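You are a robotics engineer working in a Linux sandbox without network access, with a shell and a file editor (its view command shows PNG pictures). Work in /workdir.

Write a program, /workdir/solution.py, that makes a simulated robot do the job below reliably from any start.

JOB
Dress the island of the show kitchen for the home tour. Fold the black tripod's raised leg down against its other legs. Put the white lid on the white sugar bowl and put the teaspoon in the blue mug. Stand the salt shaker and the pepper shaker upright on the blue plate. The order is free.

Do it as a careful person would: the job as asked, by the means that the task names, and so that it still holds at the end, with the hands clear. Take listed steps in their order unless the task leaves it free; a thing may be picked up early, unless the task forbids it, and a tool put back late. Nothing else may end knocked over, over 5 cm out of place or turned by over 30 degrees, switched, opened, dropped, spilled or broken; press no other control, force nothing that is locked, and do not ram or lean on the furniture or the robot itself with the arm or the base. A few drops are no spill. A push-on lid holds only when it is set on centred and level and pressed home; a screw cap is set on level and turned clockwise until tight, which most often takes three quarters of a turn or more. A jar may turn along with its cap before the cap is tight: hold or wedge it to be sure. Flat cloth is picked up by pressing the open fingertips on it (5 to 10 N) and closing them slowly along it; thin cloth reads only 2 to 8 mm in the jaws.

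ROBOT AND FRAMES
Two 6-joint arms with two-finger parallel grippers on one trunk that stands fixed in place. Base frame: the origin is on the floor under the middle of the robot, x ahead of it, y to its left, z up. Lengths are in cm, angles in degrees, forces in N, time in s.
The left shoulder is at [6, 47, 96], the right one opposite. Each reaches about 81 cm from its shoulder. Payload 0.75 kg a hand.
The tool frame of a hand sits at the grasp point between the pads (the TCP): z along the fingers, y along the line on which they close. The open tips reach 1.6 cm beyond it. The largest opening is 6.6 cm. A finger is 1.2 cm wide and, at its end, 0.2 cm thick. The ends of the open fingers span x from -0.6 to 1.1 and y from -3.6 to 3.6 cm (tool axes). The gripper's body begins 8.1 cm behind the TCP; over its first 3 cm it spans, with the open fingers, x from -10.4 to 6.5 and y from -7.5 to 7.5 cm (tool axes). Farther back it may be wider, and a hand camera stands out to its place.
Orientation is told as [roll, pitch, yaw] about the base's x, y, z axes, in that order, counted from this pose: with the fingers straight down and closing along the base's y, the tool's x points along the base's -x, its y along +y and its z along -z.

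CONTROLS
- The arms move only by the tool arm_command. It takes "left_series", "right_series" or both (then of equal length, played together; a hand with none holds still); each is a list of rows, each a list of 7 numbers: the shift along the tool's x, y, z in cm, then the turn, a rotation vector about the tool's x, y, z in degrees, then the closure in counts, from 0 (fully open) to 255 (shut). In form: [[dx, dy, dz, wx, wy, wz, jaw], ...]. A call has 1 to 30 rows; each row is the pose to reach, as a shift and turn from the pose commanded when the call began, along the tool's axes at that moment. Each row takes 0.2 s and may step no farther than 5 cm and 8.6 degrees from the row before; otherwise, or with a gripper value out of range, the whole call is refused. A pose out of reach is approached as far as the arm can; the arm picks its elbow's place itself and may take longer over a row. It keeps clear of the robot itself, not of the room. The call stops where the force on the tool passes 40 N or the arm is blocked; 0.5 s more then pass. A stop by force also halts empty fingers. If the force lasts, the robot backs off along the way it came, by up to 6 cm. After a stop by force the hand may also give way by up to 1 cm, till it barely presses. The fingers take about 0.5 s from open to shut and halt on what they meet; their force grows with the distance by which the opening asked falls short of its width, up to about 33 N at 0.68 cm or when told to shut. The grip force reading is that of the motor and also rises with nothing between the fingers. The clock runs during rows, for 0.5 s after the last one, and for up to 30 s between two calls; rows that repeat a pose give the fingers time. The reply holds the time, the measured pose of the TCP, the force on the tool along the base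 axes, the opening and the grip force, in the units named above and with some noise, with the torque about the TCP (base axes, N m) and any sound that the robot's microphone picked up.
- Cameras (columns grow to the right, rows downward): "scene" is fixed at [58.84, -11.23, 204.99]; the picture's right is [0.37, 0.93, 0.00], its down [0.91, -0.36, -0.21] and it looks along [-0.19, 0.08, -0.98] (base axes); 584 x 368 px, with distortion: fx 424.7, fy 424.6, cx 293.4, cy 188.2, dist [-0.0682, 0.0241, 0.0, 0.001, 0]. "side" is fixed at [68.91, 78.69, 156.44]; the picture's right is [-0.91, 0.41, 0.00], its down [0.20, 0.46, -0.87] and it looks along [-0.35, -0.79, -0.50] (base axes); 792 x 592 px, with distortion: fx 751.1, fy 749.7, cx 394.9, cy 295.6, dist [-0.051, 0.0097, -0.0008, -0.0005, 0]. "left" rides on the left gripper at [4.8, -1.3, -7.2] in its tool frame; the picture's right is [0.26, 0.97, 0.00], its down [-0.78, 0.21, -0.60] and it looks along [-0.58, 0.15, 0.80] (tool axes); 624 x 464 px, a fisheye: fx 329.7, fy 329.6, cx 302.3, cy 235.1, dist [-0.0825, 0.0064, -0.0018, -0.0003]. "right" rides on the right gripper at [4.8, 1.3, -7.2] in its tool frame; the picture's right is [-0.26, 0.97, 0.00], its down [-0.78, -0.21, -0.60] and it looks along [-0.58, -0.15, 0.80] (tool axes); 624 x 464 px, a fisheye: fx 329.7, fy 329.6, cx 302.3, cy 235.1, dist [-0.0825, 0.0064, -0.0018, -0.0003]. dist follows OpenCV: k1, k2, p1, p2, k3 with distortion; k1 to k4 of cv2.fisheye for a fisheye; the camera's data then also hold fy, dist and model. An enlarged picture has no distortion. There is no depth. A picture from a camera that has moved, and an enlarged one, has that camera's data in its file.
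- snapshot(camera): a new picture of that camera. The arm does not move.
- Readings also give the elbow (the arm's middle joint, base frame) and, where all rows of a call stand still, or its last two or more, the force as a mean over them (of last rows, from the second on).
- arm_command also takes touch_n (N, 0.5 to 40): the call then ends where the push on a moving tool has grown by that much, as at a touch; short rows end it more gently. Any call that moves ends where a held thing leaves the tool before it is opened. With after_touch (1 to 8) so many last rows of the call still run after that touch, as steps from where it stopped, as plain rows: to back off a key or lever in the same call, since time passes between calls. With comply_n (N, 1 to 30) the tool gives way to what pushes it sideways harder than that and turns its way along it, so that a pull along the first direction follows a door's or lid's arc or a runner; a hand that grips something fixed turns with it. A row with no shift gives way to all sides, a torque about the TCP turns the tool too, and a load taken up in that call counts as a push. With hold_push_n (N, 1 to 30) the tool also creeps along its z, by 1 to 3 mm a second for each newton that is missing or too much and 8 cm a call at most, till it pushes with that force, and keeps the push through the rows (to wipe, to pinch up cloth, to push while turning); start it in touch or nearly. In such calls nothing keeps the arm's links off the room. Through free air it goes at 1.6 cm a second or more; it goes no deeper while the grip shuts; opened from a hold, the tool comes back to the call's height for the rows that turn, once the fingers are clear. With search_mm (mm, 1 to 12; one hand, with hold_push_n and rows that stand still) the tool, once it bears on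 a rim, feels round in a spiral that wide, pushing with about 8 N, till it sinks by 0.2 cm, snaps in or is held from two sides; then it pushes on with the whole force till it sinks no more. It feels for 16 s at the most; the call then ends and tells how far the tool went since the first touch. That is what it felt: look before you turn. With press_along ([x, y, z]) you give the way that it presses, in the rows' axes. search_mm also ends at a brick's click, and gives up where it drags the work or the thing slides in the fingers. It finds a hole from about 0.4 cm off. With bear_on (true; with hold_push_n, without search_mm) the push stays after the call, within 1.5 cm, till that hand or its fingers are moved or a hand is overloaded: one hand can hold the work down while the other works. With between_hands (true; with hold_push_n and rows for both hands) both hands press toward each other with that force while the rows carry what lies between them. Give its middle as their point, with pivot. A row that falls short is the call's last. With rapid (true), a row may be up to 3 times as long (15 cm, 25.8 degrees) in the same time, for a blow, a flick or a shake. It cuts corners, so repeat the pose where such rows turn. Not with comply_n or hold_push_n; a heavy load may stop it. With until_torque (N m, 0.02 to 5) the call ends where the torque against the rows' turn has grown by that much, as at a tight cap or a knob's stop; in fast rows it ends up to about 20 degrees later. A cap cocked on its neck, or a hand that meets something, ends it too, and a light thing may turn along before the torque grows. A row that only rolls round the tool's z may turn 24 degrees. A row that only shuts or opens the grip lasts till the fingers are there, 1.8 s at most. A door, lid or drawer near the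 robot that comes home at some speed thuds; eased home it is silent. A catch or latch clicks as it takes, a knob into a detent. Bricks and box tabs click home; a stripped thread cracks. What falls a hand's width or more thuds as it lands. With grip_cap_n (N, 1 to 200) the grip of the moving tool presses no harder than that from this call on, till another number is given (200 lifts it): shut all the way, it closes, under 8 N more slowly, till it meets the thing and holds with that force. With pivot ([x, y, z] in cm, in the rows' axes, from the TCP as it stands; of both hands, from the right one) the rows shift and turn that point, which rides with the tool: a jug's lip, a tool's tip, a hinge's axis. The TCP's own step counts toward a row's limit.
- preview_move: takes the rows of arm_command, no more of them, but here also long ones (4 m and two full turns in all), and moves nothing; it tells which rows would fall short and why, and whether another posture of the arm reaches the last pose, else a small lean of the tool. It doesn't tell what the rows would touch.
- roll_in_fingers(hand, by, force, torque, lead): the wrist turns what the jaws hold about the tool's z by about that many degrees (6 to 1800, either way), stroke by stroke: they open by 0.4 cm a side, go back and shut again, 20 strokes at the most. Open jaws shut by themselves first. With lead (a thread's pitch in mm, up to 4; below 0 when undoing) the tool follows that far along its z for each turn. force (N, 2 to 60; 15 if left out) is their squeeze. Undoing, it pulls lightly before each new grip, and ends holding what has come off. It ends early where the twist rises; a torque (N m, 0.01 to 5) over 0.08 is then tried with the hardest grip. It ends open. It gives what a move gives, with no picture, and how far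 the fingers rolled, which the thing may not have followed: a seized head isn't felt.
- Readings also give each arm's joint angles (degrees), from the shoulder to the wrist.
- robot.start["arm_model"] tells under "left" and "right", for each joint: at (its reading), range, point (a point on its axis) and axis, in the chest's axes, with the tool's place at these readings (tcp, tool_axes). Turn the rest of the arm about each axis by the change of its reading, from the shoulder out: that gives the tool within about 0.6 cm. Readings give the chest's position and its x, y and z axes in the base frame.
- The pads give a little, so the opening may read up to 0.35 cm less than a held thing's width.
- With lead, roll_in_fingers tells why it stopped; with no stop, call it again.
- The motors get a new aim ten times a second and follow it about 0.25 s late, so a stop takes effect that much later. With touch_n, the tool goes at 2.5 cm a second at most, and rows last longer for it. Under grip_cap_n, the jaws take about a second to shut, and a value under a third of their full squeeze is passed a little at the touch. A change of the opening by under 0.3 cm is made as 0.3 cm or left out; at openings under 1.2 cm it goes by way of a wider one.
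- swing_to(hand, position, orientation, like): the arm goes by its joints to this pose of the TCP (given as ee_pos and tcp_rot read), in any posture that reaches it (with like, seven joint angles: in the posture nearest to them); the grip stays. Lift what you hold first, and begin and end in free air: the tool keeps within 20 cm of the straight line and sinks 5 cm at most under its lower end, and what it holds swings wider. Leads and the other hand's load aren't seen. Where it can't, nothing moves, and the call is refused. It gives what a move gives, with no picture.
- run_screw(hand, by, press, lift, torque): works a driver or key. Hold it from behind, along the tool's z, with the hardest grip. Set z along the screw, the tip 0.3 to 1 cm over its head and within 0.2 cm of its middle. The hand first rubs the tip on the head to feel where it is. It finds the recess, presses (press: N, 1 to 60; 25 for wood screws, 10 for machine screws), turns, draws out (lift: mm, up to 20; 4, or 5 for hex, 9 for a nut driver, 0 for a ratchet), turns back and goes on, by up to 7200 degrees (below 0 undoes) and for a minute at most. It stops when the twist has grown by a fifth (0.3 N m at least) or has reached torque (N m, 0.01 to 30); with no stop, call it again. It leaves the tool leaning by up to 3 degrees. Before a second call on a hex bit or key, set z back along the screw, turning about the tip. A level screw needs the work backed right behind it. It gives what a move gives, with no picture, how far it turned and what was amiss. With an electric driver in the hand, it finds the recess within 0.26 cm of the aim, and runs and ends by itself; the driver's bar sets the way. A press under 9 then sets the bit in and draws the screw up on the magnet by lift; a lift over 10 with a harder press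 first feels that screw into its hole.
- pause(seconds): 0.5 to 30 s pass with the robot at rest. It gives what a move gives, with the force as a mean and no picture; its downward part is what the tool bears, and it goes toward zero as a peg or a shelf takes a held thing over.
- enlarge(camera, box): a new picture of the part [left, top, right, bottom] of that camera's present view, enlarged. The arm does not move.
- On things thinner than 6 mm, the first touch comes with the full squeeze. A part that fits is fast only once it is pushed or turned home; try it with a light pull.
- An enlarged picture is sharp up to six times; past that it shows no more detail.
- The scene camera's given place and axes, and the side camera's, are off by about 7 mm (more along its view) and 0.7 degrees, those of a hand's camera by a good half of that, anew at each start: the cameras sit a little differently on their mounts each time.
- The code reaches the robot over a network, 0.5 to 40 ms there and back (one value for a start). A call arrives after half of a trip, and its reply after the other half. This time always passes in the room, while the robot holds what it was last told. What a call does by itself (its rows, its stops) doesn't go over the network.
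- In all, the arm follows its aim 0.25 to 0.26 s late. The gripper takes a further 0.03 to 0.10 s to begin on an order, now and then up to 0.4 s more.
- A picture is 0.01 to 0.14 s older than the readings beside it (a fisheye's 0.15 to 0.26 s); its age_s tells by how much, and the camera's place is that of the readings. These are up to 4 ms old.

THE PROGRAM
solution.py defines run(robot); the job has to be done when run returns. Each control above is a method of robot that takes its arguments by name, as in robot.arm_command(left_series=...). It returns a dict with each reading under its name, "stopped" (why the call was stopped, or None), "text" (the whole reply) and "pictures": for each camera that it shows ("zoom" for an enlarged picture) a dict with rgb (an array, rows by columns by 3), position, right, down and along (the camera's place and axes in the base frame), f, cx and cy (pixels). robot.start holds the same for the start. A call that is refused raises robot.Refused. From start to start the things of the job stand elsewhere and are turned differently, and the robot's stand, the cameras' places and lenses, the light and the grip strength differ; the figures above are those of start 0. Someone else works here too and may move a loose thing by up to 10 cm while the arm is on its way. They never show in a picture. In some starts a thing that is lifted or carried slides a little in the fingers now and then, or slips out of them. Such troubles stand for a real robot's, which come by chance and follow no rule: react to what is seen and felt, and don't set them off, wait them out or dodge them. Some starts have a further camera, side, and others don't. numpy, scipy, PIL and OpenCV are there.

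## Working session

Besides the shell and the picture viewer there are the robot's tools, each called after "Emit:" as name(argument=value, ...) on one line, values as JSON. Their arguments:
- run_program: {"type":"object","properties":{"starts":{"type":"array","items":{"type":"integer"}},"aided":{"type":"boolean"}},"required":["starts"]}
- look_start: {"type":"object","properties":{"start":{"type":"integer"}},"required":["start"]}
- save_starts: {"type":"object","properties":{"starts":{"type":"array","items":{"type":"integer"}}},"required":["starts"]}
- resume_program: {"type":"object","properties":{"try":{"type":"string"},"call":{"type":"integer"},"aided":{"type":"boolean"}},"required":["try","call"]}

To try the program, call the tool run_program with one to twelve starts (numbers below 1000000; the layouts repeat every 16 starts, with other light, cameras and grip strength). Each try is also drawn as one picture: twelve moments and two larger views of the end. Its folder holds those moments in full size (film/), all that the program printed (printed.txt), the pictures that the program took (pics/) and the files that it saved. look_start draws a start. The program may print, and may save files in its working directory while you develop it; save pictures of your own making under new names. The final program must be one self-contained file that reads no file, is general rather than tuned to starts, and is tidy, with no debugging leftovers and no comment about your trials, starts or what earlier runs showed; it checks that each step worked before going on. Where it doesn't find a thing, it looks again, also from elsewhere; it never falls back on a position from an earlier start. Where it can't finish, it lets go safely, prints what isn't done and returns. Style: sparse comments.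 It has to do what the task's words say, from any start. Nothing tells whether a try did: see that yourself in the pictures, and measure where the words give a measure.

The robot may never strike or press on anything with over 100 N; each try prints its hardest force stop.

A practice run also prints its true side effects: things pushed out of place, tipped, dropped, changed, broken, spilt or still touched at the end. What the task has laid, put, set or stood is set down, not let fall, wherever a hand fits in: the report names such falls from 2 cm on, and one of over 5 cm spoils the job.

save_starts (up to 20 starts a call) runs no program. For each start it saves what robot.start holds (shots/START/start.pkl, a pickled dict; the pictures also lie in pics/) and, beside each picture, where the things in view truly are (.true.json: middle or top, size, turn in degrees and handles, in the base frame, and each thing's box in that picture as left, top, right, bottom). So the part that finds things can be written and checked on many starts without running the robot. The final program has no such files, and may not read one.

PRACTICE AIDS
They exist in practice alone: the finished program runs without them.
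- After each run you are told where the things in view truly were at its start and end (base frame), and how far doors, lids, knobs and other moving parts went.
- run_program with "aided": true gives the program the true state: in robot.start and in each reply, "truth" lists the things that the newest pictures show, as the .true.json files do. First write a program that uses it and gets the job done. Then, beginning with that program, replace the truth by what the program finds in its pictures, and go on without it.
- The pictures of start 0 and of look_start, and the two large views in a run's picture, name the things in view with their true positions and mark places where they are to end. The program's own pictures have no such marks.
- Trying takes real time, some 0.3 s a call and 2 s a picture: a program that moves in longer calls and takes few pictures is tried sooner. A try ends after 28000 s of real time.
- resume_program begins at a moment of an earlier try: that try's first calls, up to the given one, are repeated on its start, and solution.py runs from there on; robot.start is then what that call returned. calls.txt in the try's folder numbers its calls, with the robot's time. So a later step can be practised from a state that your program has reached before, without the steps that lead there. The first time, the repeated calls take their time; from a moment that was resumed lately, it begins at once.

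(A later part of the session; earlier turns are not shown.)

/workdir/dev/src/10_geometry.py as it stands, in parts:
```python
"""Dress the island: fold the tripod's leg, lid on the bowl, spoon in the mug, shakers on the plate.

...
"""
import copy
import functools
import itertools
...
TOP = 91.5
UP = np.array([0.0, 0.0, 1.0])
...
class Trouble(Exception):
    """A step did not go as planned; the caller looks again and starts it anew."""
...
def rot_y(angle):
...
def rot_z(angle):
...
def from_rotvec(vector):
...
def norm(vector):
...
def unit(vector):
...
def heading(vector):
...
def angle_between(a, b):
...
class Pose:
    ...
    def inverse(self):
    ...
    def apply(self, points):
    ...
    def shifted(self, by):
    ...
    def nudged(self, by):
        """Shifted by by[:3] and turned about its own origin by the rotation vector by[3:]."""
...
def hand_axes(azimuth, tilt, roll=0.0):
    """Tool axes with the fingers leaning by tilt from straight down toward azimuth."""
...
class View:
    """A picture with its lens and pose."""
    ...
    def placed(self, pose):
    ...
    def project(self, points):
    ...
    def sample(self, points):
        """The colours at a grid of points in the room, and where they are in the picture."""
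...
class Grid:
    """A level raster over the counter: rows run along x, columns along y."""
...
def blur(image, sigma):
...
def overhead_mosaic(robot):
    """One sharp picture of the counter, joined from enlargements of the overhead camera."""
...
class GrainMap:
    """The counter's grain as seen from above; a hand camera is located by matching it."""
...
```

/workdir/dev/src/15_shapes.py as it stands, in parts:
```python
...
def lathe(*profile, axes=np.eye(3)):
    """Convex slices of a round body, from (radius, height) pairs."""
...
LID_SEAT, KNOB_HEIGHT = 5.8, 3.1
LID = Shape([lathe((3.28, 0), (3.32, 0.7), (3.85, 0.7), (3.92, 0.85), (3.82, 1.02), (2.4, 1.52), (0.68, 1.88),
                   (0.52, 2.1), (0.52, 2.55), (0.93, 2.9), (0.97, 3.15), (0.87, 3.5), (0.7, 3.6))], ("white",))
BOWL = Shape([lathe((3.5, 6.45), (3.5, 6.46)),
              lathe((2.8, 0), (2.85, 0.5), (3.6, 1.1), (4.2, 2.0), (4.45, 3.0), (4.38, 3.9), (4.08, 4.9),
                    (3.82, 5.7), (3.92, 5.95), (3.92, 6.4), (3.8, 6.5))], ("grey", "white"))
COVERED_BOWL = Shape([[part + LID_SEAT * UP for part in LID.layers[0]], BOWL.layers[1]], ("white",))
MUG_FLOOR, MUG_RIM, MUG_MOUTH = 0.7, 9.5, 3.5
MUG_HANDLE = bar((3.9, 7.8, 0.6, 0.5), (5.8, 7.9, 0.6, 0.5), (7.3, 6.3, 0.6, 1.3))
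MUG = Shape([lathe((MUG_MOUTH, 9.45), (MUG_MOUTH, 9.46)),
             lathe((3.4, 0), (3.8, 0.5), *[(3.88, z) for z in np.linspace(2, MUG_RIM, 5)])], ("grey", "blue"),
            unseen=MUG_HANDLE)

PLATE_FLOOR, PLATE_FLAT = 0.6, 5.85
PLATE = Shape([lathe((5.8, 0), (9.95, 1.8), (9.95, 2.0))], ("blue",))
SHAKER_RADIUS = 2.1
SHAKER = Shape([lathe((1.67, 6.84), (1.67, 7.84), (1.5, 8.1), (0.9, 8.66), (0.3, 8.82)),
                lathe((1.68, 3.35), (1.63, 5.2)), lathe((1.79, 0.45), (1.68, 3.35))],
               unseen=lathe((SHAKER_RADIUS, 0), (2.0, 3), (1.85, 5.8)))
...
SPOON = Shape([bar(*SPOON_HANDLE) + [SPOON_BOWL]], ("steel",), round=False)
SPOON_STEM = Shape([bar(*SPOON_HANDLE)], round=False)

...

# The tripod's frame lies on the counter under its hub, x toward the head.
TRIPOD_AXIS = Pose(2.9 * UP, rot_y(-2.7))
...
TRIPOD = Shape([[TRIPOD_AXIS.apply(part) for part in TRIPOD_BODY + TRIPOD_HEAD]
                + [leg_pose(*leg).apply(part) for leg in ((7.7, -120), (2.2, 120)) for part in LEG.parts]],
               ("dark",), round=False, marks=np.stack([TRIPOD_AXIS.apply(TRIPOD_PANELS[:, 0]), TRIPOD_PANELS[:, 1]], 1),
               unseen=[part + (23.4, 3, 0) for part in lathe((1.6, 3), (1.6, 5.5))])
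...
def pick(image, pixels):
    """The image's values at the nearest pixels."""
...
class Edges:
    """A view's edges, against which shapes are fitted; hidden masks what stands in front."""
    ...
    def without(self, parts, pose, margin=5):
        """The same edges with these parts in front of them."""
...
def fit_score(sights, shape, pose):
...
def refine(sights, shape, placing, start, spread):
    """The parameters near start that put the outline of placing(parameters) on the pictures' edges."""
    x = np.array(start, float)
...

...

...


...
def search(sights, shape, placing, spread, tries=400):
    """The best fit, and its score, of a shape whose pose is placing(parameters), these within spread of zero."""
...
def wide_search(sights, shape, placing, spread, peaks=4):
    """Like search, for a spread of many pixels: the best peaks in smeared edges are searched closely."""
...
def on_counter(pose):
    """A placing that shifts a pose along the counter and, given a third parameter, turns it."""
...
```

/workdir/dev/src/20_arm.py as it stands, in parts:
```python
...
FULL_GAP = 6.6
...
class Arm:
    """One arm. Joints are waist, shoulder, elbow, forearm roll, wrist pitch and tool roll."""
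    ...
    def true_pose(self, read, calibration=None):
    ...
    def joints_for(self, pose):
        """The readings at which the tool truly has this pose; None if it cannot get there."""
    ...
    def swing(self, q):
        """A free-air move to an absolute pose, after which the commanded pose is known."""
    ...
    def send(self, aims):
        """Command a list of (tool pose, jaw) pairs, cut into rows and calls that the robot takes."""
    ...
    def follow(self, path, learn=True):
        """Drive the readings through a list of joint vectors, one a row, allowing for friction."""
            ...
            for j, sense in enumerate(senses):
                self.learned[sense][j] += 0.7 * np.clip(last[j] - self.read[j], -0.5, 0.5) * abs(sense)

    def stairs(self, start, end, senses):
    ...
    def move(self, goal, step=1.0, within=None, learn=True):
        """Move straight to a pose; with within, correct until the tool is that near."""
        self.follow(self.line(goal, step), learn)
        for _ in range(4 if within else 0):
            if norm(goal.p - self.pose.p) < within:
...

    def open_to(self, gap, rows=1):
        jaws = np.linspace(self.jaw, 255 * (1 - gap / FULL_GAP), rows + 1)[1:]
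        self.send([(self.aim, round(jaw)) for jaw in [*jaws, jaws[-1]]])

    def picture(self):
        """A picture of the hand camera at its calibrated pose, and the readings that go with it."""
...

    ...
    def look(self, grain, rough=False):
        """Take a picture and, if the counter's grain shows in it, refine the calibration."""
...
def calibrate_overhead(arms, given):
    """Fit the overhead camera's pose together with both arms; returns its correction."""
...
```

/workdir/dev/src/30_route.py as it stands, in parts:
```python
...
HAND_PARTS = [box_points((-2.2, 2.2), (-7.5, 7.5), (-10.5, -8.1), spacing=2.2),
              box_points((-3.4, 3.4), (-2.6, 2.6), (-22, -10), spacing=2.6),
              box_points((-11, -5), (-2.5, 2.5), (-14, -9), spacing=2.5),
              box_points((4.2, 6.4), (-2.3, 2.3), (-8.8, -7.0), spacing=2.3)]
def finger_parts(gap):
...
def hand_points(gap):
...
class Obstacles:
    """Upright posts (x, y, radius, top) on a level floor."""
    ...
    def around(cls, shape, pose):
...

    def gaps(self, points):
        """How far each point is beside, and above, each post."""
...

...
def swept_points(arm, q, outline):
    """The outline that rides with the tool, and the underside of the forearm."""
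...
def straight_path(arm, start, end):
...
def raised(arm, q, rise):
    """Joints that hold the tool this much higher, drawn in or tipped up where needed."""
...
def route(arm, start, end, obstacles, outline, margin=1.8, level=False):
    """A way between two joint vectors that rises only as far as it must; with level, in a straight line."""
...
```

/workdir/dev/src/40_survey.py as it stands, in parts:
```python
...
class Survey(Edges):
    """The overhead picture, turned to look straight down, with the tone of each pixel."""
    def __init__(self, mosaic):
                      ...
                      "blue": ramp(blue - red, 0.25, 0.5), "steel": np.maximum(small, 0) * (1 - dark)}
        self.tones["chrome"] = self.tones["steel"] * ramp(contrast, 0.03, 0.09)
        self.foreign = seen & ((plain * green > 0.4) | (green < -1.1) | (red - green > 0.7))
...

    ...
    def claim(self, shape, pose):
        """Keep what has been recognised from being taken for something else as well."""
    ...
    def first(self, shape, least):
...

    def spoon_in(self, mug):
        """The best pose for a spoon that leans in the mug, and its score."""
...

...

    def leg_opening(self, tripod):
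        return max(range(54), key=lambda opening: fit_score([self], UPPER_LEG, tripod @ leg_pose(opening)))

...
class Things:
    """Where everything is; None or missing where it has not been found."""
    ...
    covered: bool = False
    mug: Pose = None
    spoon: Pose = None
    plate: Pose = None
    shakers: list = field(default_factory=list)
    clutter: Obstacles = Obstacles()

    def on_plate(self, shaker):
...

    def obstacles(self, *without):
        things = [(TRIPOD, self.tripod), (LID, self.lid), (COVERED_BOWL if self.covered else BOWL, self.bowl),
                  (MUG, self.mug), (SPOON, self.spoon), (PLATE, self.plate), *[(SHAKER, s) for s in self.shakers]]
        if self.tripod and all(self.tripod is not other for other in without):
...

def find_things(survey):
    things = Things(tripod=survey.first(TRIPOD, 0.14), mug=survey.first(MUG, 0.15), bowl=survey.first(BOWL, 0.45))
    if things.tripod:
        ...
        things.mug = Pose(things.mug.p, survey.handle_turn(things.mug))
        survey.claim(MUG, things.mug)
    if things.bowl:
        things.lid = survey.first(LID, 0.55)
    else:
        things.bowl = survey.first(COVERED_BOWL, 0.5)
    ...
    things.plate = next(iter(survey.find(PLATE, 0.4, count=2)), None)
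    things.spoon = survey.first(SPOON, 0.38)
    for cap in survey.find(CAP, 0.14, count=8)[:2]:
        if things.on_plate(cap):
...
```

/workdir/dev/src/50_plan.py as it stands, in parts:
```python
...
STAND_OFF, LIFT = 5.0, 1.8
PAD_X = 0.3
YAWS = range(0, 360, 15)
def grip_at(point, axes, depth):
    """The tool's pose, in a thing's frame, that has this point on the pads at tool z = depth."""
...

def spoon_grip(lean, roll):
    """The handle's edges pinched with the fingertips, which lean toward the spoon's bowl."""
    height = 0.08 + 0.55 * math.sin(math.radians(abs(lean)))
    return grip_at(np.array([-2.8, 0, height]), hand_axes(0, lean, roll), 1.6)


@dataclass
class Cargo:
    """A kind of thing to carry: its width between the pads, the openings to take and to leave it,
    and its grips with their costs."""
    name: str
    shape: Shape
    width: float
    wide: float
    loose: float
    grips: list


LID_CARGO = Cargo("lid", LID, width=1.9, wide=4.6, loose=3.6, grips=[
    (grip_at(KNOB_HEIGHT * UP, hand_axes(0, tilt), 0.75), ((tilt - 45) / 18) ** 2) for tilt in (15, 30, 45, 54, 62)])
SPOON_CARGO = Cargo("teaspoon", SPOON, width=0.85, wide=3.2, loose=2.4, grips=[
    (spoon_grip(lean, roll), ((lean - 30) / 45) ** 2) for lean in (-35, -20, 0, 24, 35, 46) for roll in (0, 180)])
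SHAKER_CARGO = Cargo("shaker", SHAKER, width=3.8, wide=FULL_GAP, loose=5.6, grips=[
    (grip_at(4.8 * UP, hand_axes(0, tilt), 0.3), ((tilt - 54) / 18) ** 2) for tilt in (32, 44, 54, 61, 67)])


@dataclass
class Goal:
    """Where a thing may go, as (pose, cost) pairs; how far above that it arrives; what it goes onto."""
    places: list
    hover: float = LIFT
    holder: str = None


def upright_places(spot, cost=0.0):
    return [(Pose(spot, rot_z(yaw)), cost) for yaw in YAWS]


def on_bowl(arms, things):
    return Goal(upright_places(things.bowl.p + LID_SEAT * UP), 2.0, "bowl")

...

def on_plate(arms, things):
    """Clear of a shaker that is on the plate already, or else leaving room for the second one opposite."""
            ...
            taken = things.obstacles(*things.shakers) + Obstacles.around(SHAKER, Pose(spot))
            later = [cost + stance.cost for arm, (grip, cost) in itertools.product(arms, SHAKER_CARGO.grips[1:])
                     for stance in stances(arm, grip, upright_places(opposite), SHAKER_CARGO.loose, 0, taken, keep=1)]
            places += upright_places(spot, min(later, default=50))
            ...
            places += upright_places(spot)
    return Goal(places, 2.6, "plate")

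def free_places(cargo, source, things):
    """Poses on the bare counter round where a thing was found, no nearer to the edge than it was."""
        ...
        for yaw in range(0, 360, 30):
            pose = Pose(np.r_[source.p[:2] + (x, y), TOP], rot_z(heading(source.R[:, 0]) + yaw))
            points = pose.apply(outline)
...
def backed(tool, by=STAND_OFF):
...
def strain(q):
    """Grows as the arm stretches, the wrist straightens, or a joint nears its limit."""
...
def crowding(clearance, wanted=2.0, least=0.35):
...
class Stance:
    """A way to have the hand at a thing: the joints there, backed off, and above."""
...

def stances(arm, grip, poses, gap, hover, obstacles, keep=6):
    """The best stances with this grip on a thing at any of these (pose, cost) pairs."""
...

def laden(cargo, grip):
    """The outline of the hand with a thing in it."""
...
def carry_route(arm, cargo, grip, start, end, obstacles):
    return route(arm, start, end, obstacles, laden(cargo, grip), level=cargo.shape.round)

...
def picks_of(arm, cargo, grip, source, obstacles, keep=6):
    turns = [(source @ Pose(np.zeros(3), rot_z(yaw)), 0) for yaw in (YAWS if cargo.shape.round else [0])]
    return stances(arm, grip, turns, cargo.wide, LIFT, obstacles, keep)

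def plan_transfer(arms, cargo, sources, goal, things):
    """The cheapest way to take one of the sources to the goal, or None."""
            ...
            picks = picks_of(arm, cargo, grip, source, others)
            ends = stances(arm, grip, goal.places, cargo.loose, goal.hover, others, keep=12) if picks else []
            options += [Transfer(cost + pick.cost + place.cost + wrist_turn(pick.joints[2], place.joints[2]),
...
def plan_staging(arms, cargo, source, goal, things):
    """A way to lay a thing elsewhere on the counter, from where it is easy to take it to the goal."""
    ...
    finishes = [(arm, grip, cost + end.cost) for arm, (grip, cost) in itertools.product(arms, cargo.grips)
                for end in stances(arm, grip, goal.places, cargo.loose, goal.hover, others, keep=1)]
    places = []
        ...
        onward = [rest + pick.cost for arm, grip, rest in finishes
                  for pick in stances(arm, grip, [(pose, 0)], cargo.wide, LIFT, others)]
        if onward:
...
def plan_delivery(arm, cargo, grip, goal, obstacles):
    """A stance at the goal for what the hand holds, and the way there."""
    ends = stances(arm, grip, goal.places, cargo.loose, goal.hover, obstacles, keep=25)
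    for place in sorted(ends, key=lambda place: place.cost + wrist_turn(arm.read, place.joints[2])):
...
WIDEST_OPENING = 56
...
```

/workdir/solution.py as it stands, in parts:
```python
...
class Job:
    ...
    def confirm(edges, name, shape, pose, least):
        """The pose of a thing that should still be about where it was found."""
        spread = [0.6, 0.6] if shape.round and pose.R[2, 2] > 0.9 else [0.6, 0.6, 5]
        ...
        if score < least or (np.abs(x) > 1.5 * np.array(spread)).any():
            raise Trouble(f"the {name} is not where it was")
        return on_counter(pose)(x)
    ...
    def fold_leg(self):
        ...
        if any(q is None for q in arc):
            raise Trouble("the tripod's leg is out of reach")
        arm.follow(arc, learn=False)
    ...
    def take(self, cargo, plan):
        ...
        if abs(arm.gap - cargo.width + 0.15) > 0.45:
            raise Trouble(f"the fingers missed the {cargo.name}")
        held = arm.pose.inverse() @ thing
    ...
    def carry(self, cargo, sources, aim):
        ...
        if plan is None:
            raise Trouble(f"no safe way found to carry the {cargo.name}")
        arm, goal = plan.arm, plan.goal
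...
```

View /tmp/m.png

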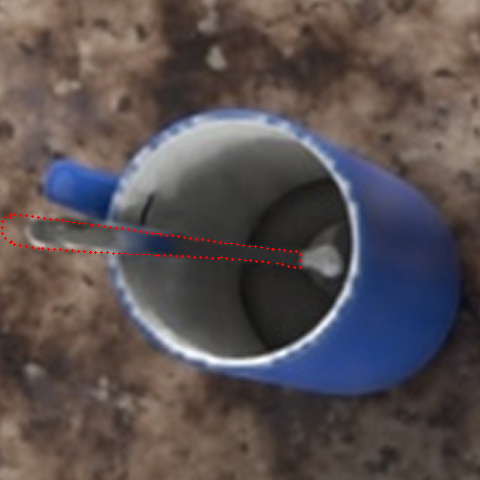

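```bash
cd /workdir; python - <<'E'
p='dev/src/15_shapes.py'; s=open(p).read()
a=s.index('SPOON_STEM ='); b=s.index("# The tripod's frame")
s=s[:a]+'\n'+s[b:]
s=s.replace('''            unseen=MUG_HANDLE)
''','''            unseen=MUG_HANDLE)
FILLED_MUG = replace(MUG, unseen=MUG_HANDLE + lathe((6.5, MUG_RIM), (6.5, 14)))
''')
s=s.replace('''(3.92, 6.4), (3.8, 6.5))], ("grey", "white"))''','''(3.92, 6.4), (3.8, 6.5))], ("shade", "white"))''')
open(p,'w').write(s)

p='dev/src/40_survey.py'; s=open(p).read()
a=s.index('    def spoon_in'); b=s.index('    def leg_opening(self')
s=s[:a]+'''    def mouth(self, mug):
        """The relative brightness of what shows within the mug's rim."""
        points = Grid(0.1, (-3, -3), (3, 3)).points(MUG_RIM)
        light = np.log(blur(self.view.sample(mug.p + points)[0].mean(-1), 1.0) + 12)[norm(points[..., :2]) < 3]
        return light - np.median(light)

'''+s[b:]
s=s.replace('''        self.tones["chrome"] =''','''        self.tones["shade"] = self.tones["grey"] * (1 - self.tones["white"])
        self.tones["chrome"] =''')
s=s.replace('''    mug: Pose = None
''','''    mug: Pose = None
    mouth: np.ndarray = None
    filled: bool = False
''')
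s=s.replace('''                  (MUG, self.mug), (SPOON, self.spoon), (PLATE, self.plate), *[(SHAKER, s) for s in self.shakers]]''','''                  (FILLED_MUG if self.filled else MUG, self.mug), (SPOON, self.spoon), (PLATE, self.plate),
                  *[(SHAKER, shaker) for shaker in self.shakers]]''')
s=s.replace('''def find_things(survey):
''','''def find_things(survey, empty_mouth=None):
''')
s=s.replace('''        survey.claim(MUG, things.mug)
''','''        survey.claim(MUG, things.mug)
        things.mouth = survey.mouth(things.mug)
        things.filled = empty_mouth is not None and np.mean(np.abs(things.mouth - empty_mouth) > 0.2) > 0.02
''')
s=s.replace('''    things.spoon = survey.first(SPOON, 0.38)
''','''    things.spoon = survey.first(SPOON, 0.45 if things.filled else 0.33)
    things.filled &= things.spoon is None
''')
open(p,'w').write(s)

p='dev/src/30_route.py'; s=open(p).read()
s=s.replace('''    def gaps(self, points):''','''    def taller(self, by):
        return Obstacles(self.posts + [0, 0, 0, by], self.floor)

    def drop(self, points):
        """How far the points can sink before one of them meets something."""
        beside, above = self.gaps(points)
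        return above[beside < 0].min(initial=points[:, 2].min() - self.floor)

    def gaps(self, points):''')
open(p,'w').write(s)

p='dev/src/20_arm.py'; s=open(p).read()
s=s.replace('''                self.learned[sense][j] += 0.7 * np.clip(last[j] - self.read[j], -0.5, 0.5) * abs(sense)
''','''                lesson = 0.7 * np.clip(last[j] - self.read[j], -0.5, 0.5) * abs(sense)
                self.learned[sense][j] = np.clip(self.learned[sense][j] + lesson, -0.8, 0.8)

    def hurry(self, path):
        """Follow a path through free air, twice as fast in its middle."""
        self.follow([q for k, q in enumerate(path) if k % 2 or not 3 <= k < len(path) - 6])
''')
s=s.replace('''        for _ in range(4 if within else 0):''','''        for _ in range(3 if within else 0):''')
a=s.index('    def open_to'); b=s.index('    def picture')
s=s[:a]+'''    def open_to(self, gap, rows=1):
        jaws = np.linspace(self.jaw, 255 * (1 - gap / FULL_GAP), rows + 1)[1:]
        self.send([(self.aim, round(jaw)) for jaw in jaws])

'''+s[b:]
open(p,'w').write(s)

p='dev/src/50_plan.py'; s=open(p).read()
a=s.index('def spoon_grip'); b=s.index('def on_plate(arms')
s=s[:a]+'''def spoon_grip(lean, roll):
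    """The handle's edges pinched with the fingertips, which lean toward the spoon's bowl."""
    height = 0.08 + 0.55 * math.sin(math.radians(abs(lean)))
    return grip_at(np.array([-3.2, 0, height]), hand_axes(0, lean, roll), 1.6)


@dataclass
class Cargo:
    """A kind of thing to carry."""
    name: str
    shape: Shape
    spine: list  # two points on its long axis
    width: float
    held_gaps: tuple  # the least and the most that the fingers read while they hold it
    wide: float  # the openings to take it and to leave it
    loose: float
    slides: tuple  # how far it may slide along and across its spine, and pivot
    slack: float  # how far from its place it may be let go
    grips: list  # (tool pose in its frame, cost) pairs


LID_CARGO = Cargo(
    "lid", LID, [(0, 0, 0), (0, 0, 4)], width=1.9, held_gaps=(0.7, 2.4), wide=4.6, loose=3.6,
    slides=(0.7, 0.9, 25), slack=0.35,
    grips=[(grip_at(KNOB_HEIGHT * UP, hand_axes(0, tilt), 0.75), ((tilt - 45) / 18) ** 2)
           for tilt in (15, 30, 45, 54, 62)])
SPOON_CARGO = Cargo(
    "teaspoon", SPOON, [(7, 0, 0.7), (-3.2, 0, 0.45)], width=0.8, held_gaps=(0.3, 1.2), wide=3.2, loose=2.4,
    slides=(2.5, 0.4, 30), slack=1.5,
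    grips=[(spoon_grip(lean, roll), ((lean - 28) / 35) ** 2) for lean in (-35, -20, 0, 24, 35, 46) for roll in (0, 180)])
SHAKER_CARGO = Cargo(
    "shaker", SHAKER, [(0, 0, 0), (0, 0, 5)], width=3.9, held_gaps=(2.5, 4.5), wide=FULL_GAP, loose=5.6,
    slides=(2.8, 0.9, 20), slack=0.7,
    grips=[(grip_at(height * UP, hand_axes(0, tilt), 0.3), ((tilt - 50) / 18) ** 2 + 1.5 * (height - 4))
           for height in (4.0, 4.8) for tilt in (32, 44, 54, 61, 67)])


@dataclass
class Goal:
    """Where a thing may go, as (pose, cost) pairs, and what it goes onto.

    It arrives hover away, pauses near away, and comes down halfway between upright and its stem.
    """
    places: list
    hover: float = LIFT
    near: float = 1.1
    holder: str = None
    stem: tuple = (0, 0, 0)

    def above(self, place, height):
        return place.shifted(height * unit(UP + place.R @ self.stem))


def upright_places(spot, cost=0.0):
    return [(Pose(spot, rot_z(yaw)), cost) for yaw in YAWS]


def on_bowl(arms, things):
    return Goal(upright_places(things.bowl.p + LID_SEAT * UP), hover=2.4, holder="bowl")


def in_mug(arms, things):
    """Bowl end just over the mug's floor, handle leaning toward the rim."""
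    places = []
    for lean, short in itertools.product((-22, -12, 12, 22), (0.4, 1.0)):
        points = SPOON.points @ rot_y(90 - lean).T
        height = MUG_FLOOR + short - points[:, 2].min()
        at_rim = points[np.abs(points[:, 2] + height - MUG_RIM).argmin(), 0]
        rest = Pose(np.array([-np.sign(lean) * (MUG_MOUTH - 1.6) - at_rim, 0, height]), rot_y(90 - lean))
        places += [(Pose(things.mug.p, rot_z(yaw)) @ rest, 0.5 * (abs(lean) < 20) + 4 * (short - 0.4)) for yaw in YAWS]
    return Goal(places, hover=11.0, near=9.5, holder="mug", stem=(-1, 0, 0))


'''+s[b:]
s=s.replace('''            later = [cost + stance.cost for arm, (grip, cost) in itertools.product(arms, SHAKER_CARGO.grips[1:])
                     for stance in stances(arm, grip, upright_places(opposite), SHAKER_CARGO.loose, 0, taken, keep=1)]''','''            goal = Goal(upright_places(opposite))
            later = [cost + stance.cost for arm, (grip, cost) in itertools.product(arms, SHAKER_CARGO.grips[1:5])
                     for stance in stances(arm, grip, goal, SHAKER_CARGO.loose, taken, keep=1)]''')
s=s.replace('return Goal(places, 2.6, "plate")','return Goal(places, hover=4.0, holder="plate")')
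s=s.replace('''            pose = Pose(np.r_[source.p[:2] + (x, y), TOP], rot_z(heading(source.R[:, 0]) + yaw))''','''            pose = Pose(np.r_[source.p[:2] + (x, y), TOP + 0.2], rot_z(heading(source.R[:, 0]) + yaw))''')
a=s.index('def stances'); b=s.index('def laden')
s=s[:a]+'''def stances(arm, grip, goal, gap, obstacles, keep=6):
    """The best stances with this grip on a thing at any of the goal's places."""
    hand, found = hand_points(gap), []
    for pose, cost in goal.places:
        tool = pose @ grip
        q = arm.joints_for(tool)
        if q is not None and strain(q) < np.inf:
            joints = [q, arm.joints_for(backed(tool)), arm.joints_for(goal.above(pose, goal.hover) @ grip)]
            if all(other is not None and np.abs(other - q).max() < 50 for other in joints):
                found.append(Stance(cost + max(map(strain, joints)), pose, joints))
    best = []
    for stance in sorted(found, key=lambda stance: stance.cost):
        if len(best) >= keep and stance.cost > best[keep - 1].cost:
            break
        heights = (stance.thing @ grip).apply(hand)[:, 2] - TOP
        clearance = min(obstacles.clearance(swept_points(arm, q, hand), floor=False) for q in stance.joints)
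        stance.cost += crowding(clearance) + crowding(heights[hand[:, 2] < -3].min(), wanted=1.5, least=0.5)
        stance.cost += crowding(heights.min(), wanted=0, least=-0.15)
        best = sorted(best + [stance], key=lambda stance: stance.cost)
    return [stance for stance in best[:keep] if stance.cost < np.inf]


'''+s[b:]
s=s.replace('''    return route(arm, start, end, obstacles, laden(cargo, grip), level=cargo.shape.round)''','''    """Low over the bare counter, and over things with room for the cargo to slide in the fingers."""
    return route(arm, start, end, obstacles.taller(1.0), laden(cargo, grip), level=cargo.shape.round)''')
s=s.replace("return stances(arm, grip, turns, cargo.wide, LIFT, obstacles, keep)","return stances(arm, grip, Goal(turns), cargo.wide, obstacles, keep)")
s=s.replace("stances(arm, grip, goal.places, cargo.loose, goal.hover, others, keep=12)","stances(arm, grip, goal, cargo.loose, others, keep=12)")
s=s.replace("stances(arm, grip, goal.places, cargo.loose, goal.hover, others, keep=1)","stances(arm, grip, goal, cargo.loose, others, keep=1)")
s=s.replace("stances(arm, grip, [(pose, 0)], cargo.wide, LIFT, others)","stances(arm, grip, Goal([(pose, 0)]), cargo.wide, others)")
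s=s.replace("stances(arm, grip, goal.places, cargo.loose, goal.hover, obstacles, keep=25)","stances(arm, grip, goal, cargo.loose, obstacles, keep=25)")
open(p,'w').write(s)
E
cat > dev/src/60_job.py <<'E'


# ---------------------------------------------------------------- the job

# Tool position (left arm; mirrored for the right), turn from the arm's own direction, tilt and roll.
CALIBRATION_VIEWS = [(42, 25, 114, 0, 0, 0), (35, 35, 115, 30, 50, 0), (50, 35, 114, 75, 50, 0),
                     (35, 20, 114, 90, 40, -165), (35, 35, 115, 45, 50, -150), (55, 20, 115, 0, 50, 150),
                     (35, 35, 115, -45, 40, 150), (40, 5, 114, -30, 50, 0)]
OVER_EVERYTHING = Obstacles(floor=TOP + 17.5)
OVER_THE_THINGS = Obstacles(floor=TOP + 10)
HOLDERS = {"bowl": BOWL, "mug": MUG, "plate": PLATE}
FOLDED = 4
AWKWARD = 14
RECOGNISED = 0.25


class Moved(Trouble):
    """A thing is not where it was last seen."""


def parked(arm):
    return arm.joints_for(Pose(np.array([23, arm.outward * 64, 118.0]), hand_axes(arm.outward * 45, 0)))


def is_parked(arm):
    return norm(arm.pose.p - arm.true_pose(parked(arm)).p) < 3


def confirm(sights, name, shape, pose):
    """The pose of a thing that should still be about where it was found."""
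    spread = [0.6, 0.6] if shape.round and pose.R[2, 2] > 0.9 else [0.6, 0.6, 5]
    x, score = search(sights, shape, on_counter(pose), spread)
    if score < RECOGNISED or (np.abs(x) > 1.5 * np.array(spread)).any():
        raise Moved(f"the {name} is not where it was")
    return on_counter(pose)(x)


@dataclass
class Load:
    """What a hand holds, where it was taken from, and its pose in the tool's frame."""
    arm: Arm
    cargo: Cargo
    source: Pose
    held: Pose

    @property
    def pose(self):
        return self.arm.pose @ self.held

    def tool_for(self, pose):
        return pose @ self.held.inverse()

    def apart(self, one, other):
        return norm(one.apply(self.cargo.spine) - other.apply(self.cargo.spine)).max()

    def gripped(self):
        return self.cargo.held_gaps[0] < self.arm.gap < self.cargo.held_gaps[1]

    def measure(self, sights):
        """Fit how the thing sits in the fingers, which changes when it slides."""
        tool, shape, slides = self.arm.pose, self.cargo.shape, np.array(self.cargo.slides)
        foot, head = self.held.apply(self.cargo.spine)
        along, closing = unit((head - foot) * [1, 0, 1]), np.array([0.0, 1, 0])
        axes = np.array([along, np.cross(closing, along), closing])
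        pivot = foot + along * (([PAD_X, 0, 0.8] - foot) @ along)

        def placing(x):
            x = np.r_[x, np.zeros(6 - len(x))]
            return tool @ Pose(pivot + x[[0, 1, 3]] @ axes, from_rotvec(x[[5, 4, 2]] @ axes)) @ self.held.shifted(-pivot)

        best, to_beat = self.pose, max(fit_score(sights, shape, self.pose), RECOGNISED)
        for x, _ in search(sights, shape, placing, 0.2 * slides), wide_search(sights, shape, placing, slides):
            pose = placing(refine(sights, shape, placing, np.r_[x, 0, 0, 0], [*2 * slides, 0.4, 6, 6]))
            score = fit_score(sights, shape, pose) - 0.03 * min(self.apart(pose, self.pose) / self.cargo.slack, 2)
            if score > to_beat:
                best, to_beat = pose, score
        self.held = tool.inverse() @ best


class Job:
    def __init__(self, robot):
        self.robot = robot
        self.arms = [Arm(robot, side) for side in ("left", "right")]
        self.scene = View(robot.start["pictures"]["scene"])
        self.grain = self.load = self.empty_mouth = None
        self.things, self.obstacles = Things(), OVER_EVERYTHING

    # ------------------------------------------------------------ looking

    def calibrate(self):
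        for arm in self.arms:
            arm.swing(parked(arm))
        mosaic = overhead_mosaic(self.robot)
        grain, hand = GrainMap(mosaic), hand_points(FULL_GAP)
        for arm in self.arms:
            for x, y, z, turn, tilt, roll in CALIBRATION_VIEWS:
                place = np.array([x, y * arm.outward, z], float)
                azimuth = heading(place - arm.shoulder) - turn * arm.outward
                q = arm.joints_for(Pose(place, hand_axes(azimuth, tilt, roll * arm.outward)))
                path = q is not None and route(arm, arm.read, q, OVER_EVERYTHING, hand)
                if path:
                    arm.hurry(path)
                    arm.look(grain, rough=True)
            self.park(arm)
        self.scene.pose = mosaic.pose.nudged(calibrate_overhead(self.arms, mosaic.pose))
        self.grain = GrainMap(mosaic.placed(self.scene.pose))

    def overview(self):
        return find_things(Survey(overhead_mosaic(self.robot).placed(self.scene.pose)), self.empty_mouth)

    def survey(self):
        for arm in self.arms:
            self.park(arm)
        self.things = self.overview()
        self.obstacles = self.things.obstacles()

    def glance(self, arm, point):
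        """The edges in an enlarged overhead picture round a point, without the hand."""
        size = np.array(self.scene.rgb.shape[1::-1])
        span = size * 0.07 * self.scene.focal[0] / (self.scene.pose.p[2] - TOP)
        corner = np.clip(self.scene.project(point) - span / 2, 0, size - 1 - span)
        picture = self.robot.enlarge(camera="scene", box=np.r_[corner, corner + span].tolist())["pictures"]["zoom"]
        return Edges(View(picture).placed(self.scene.pose)).without(HAND_PARTS + finger_parts(arm.gap), arm.pose)

    def close_up(self, arm):
        return Edges(arm.look(self.grain)).without(finger_parts(arm.gap), arm.pose)

    def watch(self, load):
        """Check the grip and measure the load; returns the pictures with the load masked."""
        if not load.gripped():
            raise Trouble(f"the {load.cargo.name} is not between the fingers")
        sights = [self.close_up(load.arm), self.glance(load.arm, load.pose.p)]
        load.measure(sights)
        return [edges.without(load.cargo.shape.parts, load.pose) for edges in sights]

    # ------------------------------------------------------------ getting clear

    @staticmethod
    def rise(arm, floor, outline):
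        """Lift the hand till the outline is over this height, or as far as the arm can."""
        needed = floor + 1 - arm.pose.apply(outline)[:, 2].min()
        for share in (1, 0.6, 0.3):
            q = raised(arm, arm.read, share * needed)
            path = q is not None and straight_path(arm, arm.read, q)
            if path and needed > 0.5:
                return arm.follow(path)

    def park(self, arm):
        if not is_parked(arm):
            obstacles, hand = self.obstacles + OVER_THE_THINGS, hand_points(round(arm.gap, 1))
            self.rise(arm, obstacles.floor, hand)
            path = route(arm, arm.read, parked(arm), obstacles, hand, 3.0)
            if path:
                arm.hurry(path)
            else:
                self.rise(arm, OVER_EVERYTHING.floor, hand)
        if not arm.aim_known or not is_parked(arm):
            arm.swing(parked(arm))

    @staticmethod
    def withdraw(arm):
        """Back the fingers out along their own line, as far as the arm can."""
        for distance in (STAND_OFF, 3.0, 1.5):
            if arm.joints_for(backed(arm.pose, distance)) is not None:
                return arm.move(backed(arm.pose, distance), step=0.8)

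    def recover(self):
        """Set down what is held and get the hands out from among the things."""
        for action in (self.put_back, self.lower_and_let_go):
            if self.load:
                with reported():
                    action(self.load)
        self.load = None
        for arm in self.arms:
            if not is_parked(arm):
                with reported():
                    self.withdraw(arm)

    def put_back(self, load):
        if load.cargo.width > 1 and load.arm.gap < 0.3:
            self.load = None
            return
        self.deliver(load, Goal(free_places(load.cargo, load.source, self.things)))

    def lower_and_let_go(self, load):
        arm = load.arm
        drop = self.obstacles.drop(arm.pose.apply(laden(load.cargo, load.held.inverse())))
        with reported():
            arm.move(arm.pose.shifted(-max(drop - 0.2, 0) * UP), step=0.5, learn=False)
        self.let_go(load)

    # ------------------------------------------------------------ the steps

    def fold_leg(self):
        arm, axes, path = plan_fold(self.arms, self.things)
        arm.open_to(0)
        arm.hurry(path)
        tripod = self.things.tripod
        tripod = confirm([self.glance(arm, tripod.apply([6, 0, 3]))], "tripod", TRIPOD, tripod)
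        widest = min(self.things.opening + 8, WIDEST_OPENING)
        arm.move(pressing(tripod, widest, axes), within=0.2)
        tripod = confirm([self.glance(arm, tripod.apply([6, 0, 3]))], "tripod", TRIPOD, tripod)
        arc = [arm.joints_for(pressing(tripod, opening, axes)) for opening in np.linspace(widest, 0, 24)]
        if any(q is None for q in arc):
            raise Trouble("the tripod's leg is out of reach")
        arm.follow(arc, learn=False)
        arm.move(pressing(tripod, 0, axes, beyond=0.5), step=0.3, learn=False)
        arm.move(backed(pressing(tripod, 15, axes), 2), learn=False)

    def take(self, cargo, plan):
        """Close in on a thing, looking again at each stage, then grasp and lift it."""
        arm, thing = plan.arm, plan.pick.thing
        arm.open_to(cargo.wide)
        arm.hurry(plan.approach)
        thing = confirm([self.close_up(arm), self.glance(arm, thing.p)], cargo.name, cargo.shape, thing)
        for distance, step, within in ((1.4, 1.0, 0.2), (0, 0.4, 0.12)):
            arm.move(backed(thing @ plan.grip, distance), step, within)
            thing = confirm([self.close_up(arm)], cargo.name, cargo.shape, thing)
        if norm((thing @ plan.grip).p - arm.pose.p) > 0.3:
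            arm.move(thing @ plan.grip, step=0.4, within=0.15)
        arm.open_to(cargo.width + 0.6, rows=4)
        arm.open_to(0)
        load = Load(arm, cargo, plan.source, arm.pose.inverse() @ thing)
        if not load.gripped():
            arm.open_to(cargo.wide, rows=3)
            raise Trouble(f"the fingers missed the {cargo.name}")
        self.load, self.obstacles = load, self.things.obstacles(plan.source)
        arm.move(arm.pose.shifted(LIFT * UP), step=0.6)
        self.watch(load)
        return load

    def holder_shift(self, sights, name):
        """How far the thing that takes the load has shifted since the survey."""
        before = getattr(self.things, name)
        shift = confirm(sights, name, HOLDERS[name], before).p - before.p
        return shift if norm(shift) > 0.15 else np.zeros(3)

    def set_down(self, load, goal, place):
        """Lower a load from above its place in stages; tells whether it has come to rest there."""
        arm, planned, target = load.arm, load.held, place
        for height in (goal.near, 0):
            sights = self.watch(load)
            if load.apart(load.held, planned) > 0.6:
                return False
            if goal.holder:
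                target = place.shifted(self.holder_shift(sights, goal.holder))
            arm.move(load.tool_for(goal.above(target, max(height, goal.near))), within=0.3 * load.cargo.slack)
        arm.move(load.tool_for(target).shifted(-0.1 * UP), step=max(0.25, goal.near / 15), learn=False)
        sights = self.watch(load)
        if goal.holder:
            target = place.shifted(self.holder_shift(sights, goal.holder))
        return load.apart(load.pose, target) < load.cargo.slack

    def deliver(self, load, goal):
        """Carry a load to a goal and set it down; when it slides in the fingers, the way is planned anew."""
        arm = load.arm
        for _ in range(5):
            place, path = plan_delivery(arm, load.cargo, load.held.inverse(), goal, self.obstacles)
            arm.follow(path)
            over = arm.pose
            try:
                if self.set_down(load, goal, place.thing):
                    return self.let_go(load)
            finally:
                if self.load and norm(over.p - arm.pose.p) > 0.5:
                    arm.move(Pose(over.p, arm.pose.R), step=0.6)
        raise Trouble(f"the {load.cargo.name} does not come to rest")

    def let_go(self, load):
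        arm, cargo = load.arm, load.cargo
        self.obstacles += Obstacles.around(cargo.shape, load.pose)
        arm.open_to(max(arm.gap, 0.9) + 0.5)
        self.load = None
        arm.open_to(cargo.loose, rows=2)
        self.withdraw(arm)

    def find_again(self, load, name):
        """Look for a holder that has been moved, if need be with the hand taken back out of the view."""
        arm, things = load.arm, self.things
        seen = self.overview()
        if getattr(seen, name) is None:
            height = HOLDERS[name].points[:, 2].max()
            goal = Goal(free_places(load.cargo, load.source, things), hover=height + 2)
            obstacles = self.obstacles + Obstacles(floor=TOP + height)
            arm.follow(plan_delivery(arm, load.cargo, load.held.inverse(), goal, obstacles)[1])
            seen = self.overview()
        if getattr(seen, name) is None:
            raise Trouble(f"the {name} is not to be seen")
        things.shakers = [shaker for shaker in things.shakers if shaker is load.source or not things.on_plate(shaker)]
        things.shakers += [shaker for shaker in seen.shakers
                           if seen.on_plate(shaker) and norm((shaker.p - load.pose.p)[:2]) > 2 * SHAKER_RADIUS]
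        setattr(things, name, getattr(seen, name))
        self.obstacles = things.obstacles(load.source)

    def carry(self, cargo, sources, aim):
        goal = aim(self.arms, self.things)
        plan = plan_transfer(self.arms, cargo, sources, goal, self.things)
        if plan is None or plan.cost > AWKWARD:
            staged = plan_staging(self.arms, cargo, sources[0], goal, self.things)
            plan = staged if staged and (plan is None or staged.cost < plan.cost - 3) else plan
        if plan is None:
            raise Trouble(f"no safe way found to carry the {cargo.name}")
        load = self.take(cargo, plan)
        try:
            self.deliver(load, plan.goal)
        except Moved:
            self.find_again(load, goal.holder)
            self.deliver(load, aim(self.arms, self.things))

    def place_lid(self):
        self.carry(LID_CARGO, [self.things.lid], on_bowl)

    def place_spoon(self):
        self.empty_mouth = self.things.mouth
        self.carry(SPOON_CARGO, [self.things.spoon], in_mug)

    def place_shaker(self):
        self.carry(SHAKER_CARGO, self.things.loose_shakers(), on_plate)

    def open_steps(self):
        """Each step that is not done yet, with its action if the things for it have been found."""
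        things = self.things
        standing = len(things.shakers) - len(things.loose_shakers())
        steps = [("fold the tripod's leg", things.tripod and things.opening <= FOLDED, things.tripod, self.fold_leg),
                 ("put the lid on the bowl", things.covered, things.lid and things.bowl, self.place_lid),
                 ("put the teaspoon in the mug", things.filled, things.spoon and things.mug, self.place_spoon)]
        steps += [(f"stand the {order} shaker on the plate", standing > k, things.loose_shakers() and things.plate,
                   self.place_shaker) for k, order in enumerate(("first", "second"))]
        return {name: action if ready else None for name, done, ready, action in steps if not done}

    def run(self):
        self.calibrate()
        tries = collections.Counter()
        while True:
            self.survey()
            steps = self.open_steps()
            name = next((name for name, action in steps.items() if action and tries[name] < 4), None)
            if name is None:
                return list(steps)
            tries[name] += 1
            try:
                steps[name]()
            except Trouble as trouble:
                print(f"Trying to {name}: {trouble}")
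                self.recover()


@contextlib.contextmanager
def reported():
    try:
        yield
    except Trouble as trouble:
        print(f"Going on although {trouble}")


def run(robot):
    undone = Job(robot).run()
    print("Not done: " + "; ".join(undone) if undone else "The island is dressed.")
E
python - <<'E'
p='/workdir/dev/src/10_geometry.py'; s=open(p).read()
s=s.replace("import copy\n","import collections\nimport contextlib\nimport copy\n"); open(p,'w').write(s)
p='/workdir/dev/src/40_survey.py'; s=open(p).read()
s=s.replace('''    def obstacles(self, *without):''','''    def loose_shakers(self):
        return [shaker for shaker in self.shakers if not self.on_plate(shaker)]

    def obstacles(self, *without):'''); open(p,'w').write(s)
E
cat > dev/t_plan.py <<'E'
import sys,time; sys.path.insert(0,'/workdir/dev')
from lib import *
def tilt(R): return round(angle_between(R[:,2],-UP))
for i in range(int(sys.argv[1]),16,2):
    D=load(FOLD[i]); th=pickle.load(open(f'/workdir/dev/th{i}.pkl','rb')); arms=arms_of(D)
    for a in arms: a.read=parked(a)
    th.opening=0; out=[]
    def go(cargo,src,aim):
        t=time.time(); goal=aim(arms,th)
        T=plan_transfer(arms,cargo,src,goal,th)
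        if T is None or T.cost>14:
            S=plan_staging(arms,cargo,src[0],goal,th); out.append('STAGE %s %s'%(T and round(T.cost,1),S and round(S.cost,1)))
            if S is None: return
            th.spoon=S.place.thing; T=plan_transfer(arms,cargo,[th.spoon],goal,th)
        if T is None: out.append('FAIL'); return
        out.append('%s %s %.1f(%.1f %.1f) t%d/%d z%.1f %ds'%(cargo.name[:3],T.arm.side[0],T.cost,T.pick.cost,T.place.cost,tilt((T.pick.thing@T.grip).R),tilt((T.place.thing@T.grip).R),T.place.thing.p[2]-TOP if cargo is SPOON_CARGO else T.grip.p[2],time.time()-t))
        return T
    go(LID_CARGO,[th.lid],on_bowl); th.lid=None; th.covered=True
    go(SPOON_CARGO,[th.spoon],in_mug); th.spoon=None; th.filled=True
    for k in range(2):
        T=go(SHAKER_CARGO,th.loose_shakers(),on_plate)
        if T: th.shakers=[s for s in th.shakers if s is not T.source]+[Pose(T.place.thing.p)]
    print(i,' | '.join(out),flush=True)
E
(python dev/t_things.py 0; python dev/t_plan.py 0) > /tmp/o0 2>&1 & sleep 1; (python dev/t_things.py 1;  python dev/t_plan.py 1) > /tmp/o1 2>&1; wait; cat /tmp/o0 /tmp/o1
```

```text
0 12.3 1 [] 2
2 13.6 13 [] 2
4 12.7 11 [] 2
6 13.9 4 [] 2
8 15.5 5 [] 2
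10 15.4 8 [] 2
12 14.1 11 [] 2
14 14.3 9 [] 2
0 lid r 0.7(0.1 0.6) t45/45 z3.8 0s | tea r 1.9(0.1 1.6) t35/43 z7.8 2s | sha l 10.2(0.1 8.0) t61/61 z5.2 3s | sha l 11.5(0.2 9.0) t67/67 z5.2 0s
2 lid r 7.1(0.5 5.0) t62/62 z3.7 0s | tea r 2.0(0.0 1.5) t35/67 z8.2 0s | sha l 1.6(0.1 1.4) t54/54 z4.4 5s | sha l 0.9(0.1 0.7) t54/54 z4.4 1s
4 lid r 1.3(0.2 0.5) t54/54 z3.8 0s | tea r 2.0(0.1 1.4) t46/32 z7.8 2s | sha l 2.9(0.1 2.3) t54/54 z4.4 3s | sha l 1.1(0.1 0.7) t54/54 z4.4 0s
6 lid r 1.2(0.2 0.5) t54/54 z3.8 0s | tea r 1.9(0.0 1.6) t35/43 z7.8 2s | sha l 1.5(0.1 1.3) t54/54 z4.4 8s | sha l 0.8(0.1 0.7) t54/54 z4.4 1s
8 lid r 1.3(0.2 0.5) t54/54 z3.8 0s | STAGE None 4.0 | tea r 1.8(0.0 1.6) t35/43 z7.8 8s | sha l 1.6(0.1 1.4) t54/54 z4.4 5s | sha l 0.9(0.1 0.7) t54/54 z4.4 1s
10 lid r 1.1(0.1 0.5) t54/54 z3.8 0s | STAGE None 4.3 | tea r 1.9(0.0 1.4) t46/32 z7.8 8s | sha l 1.6(0.1 1.4) t54/54 z4.4 6s | sha l 0.9(0.1 0.7) t54/54 z4.4 1s
12 lid l 2.4(0.2 0.9) t62/62 z3.7 0s | tea r 2.3(0.0 1.5) t35/67 z8.2 2s | sha l 1.4(0.1 1.3) t54/54 z4.4 9s | sha l 0.8(0.1 0.6) t54/54 z4.4 2s
14 lid r 0.7(0.1 0.6) t45/45 z3.8 0s | tea r 1.8(0.0 1.6) t35/43 z7.8 2s | sha l 1.5(0.1 1.4) t54/54 z4.4 7s | sha l 0.8(0.1 0.7) t54/54 z4.4 1s
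1 14.8 13 [] 2
3 15.0 15 [] 2
5 13.6 5 [] 2
7 12.8 5 [] 2
9 14.5 13 [] 2
11 15.4 11 [] 2
13 14.5 8 [] 2
15 14.7 10 [] 2
1 lid r 1.6(0.2 0.5) t54/54 z3.8 0s | tea r 1.9(0.0 1.6) t35/43 z7.8 2s | sha l 1.6(0.1 1.4) t54/54 z4.4 7s | sha l 0.9(0.1 0.7) t54/54 z4.4 1s
3 lid r 1.0(0.2 0.5) t54/54 z3.8 0s | tea r 5.4(0.0 4.5) t0/68 z7.9 2s | sha l 1.6(0.1 1.4) t54/54 z4.4 6s | sha l 0.9(0.1 0.7) t54/54 z4.4 1s
5 lid r 0.8(0.1 0.6) t45/45 z3.8 0s | tea r 1.8(0.0 1.6) t35/43 z7.8 1s | sha l 1.6(0.1 1.4) t54/54 z4.4 4s | sha l 0.9(0.1 0.7) t54/54 z4.4 1s
7 lid r 5.7(0.2 3.9) t62/62 z3.7 0s | tea r 11.3(5.7 4.5) t0/68 z7.9 1s | sha l 1.6(0.1 1.4) t54/54 z4.4 6s | sha l 0.9(0.1 0.7) t54/54 z4.4 1s
9 lid r 2.5(0.6 0.7) t62/62 z3.7 0s | tea r 2.4(0.0 2.0) t24/54 z7.8 1s | sha l 1.5(0.1 1.3) t54/54 z4.4 7s | sha l 0.8(0.1 0.6) t54/54 z4.4 1s
11 lid r 1.2(0.2 0.5) t54/54 z3.8 0s | tea r 2.1(0.1 1.6) t35/43 z7.8 2s | sha l 1.6(0.1 1.4) t54/54 z4.4 5s | sha l 0.9(0.1 0.7) t54/54 z4.4 1s
13 lid r 0.7(0.1 0.6) t45/45 z3.8 0s | tea r 2.2(0.2 1.5) t35/67 z8.2 1s | sha l 1.7(0.2 1.3) t54/54 z4.4 4s | sha l 0.9(0.1 0.7) t54/54 z4.4 1s
15 lid r 0.8(0.1 0.6) t45/45 z3.8 0s | tea r 2.1(0.1 1.7) t35/43 z7.8 2s | sha l 1.5(0.1 1.3) t54/54 z4.4 7s | sha l 0.8(0.1 0.6) t54/54 z4.4 1s
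```

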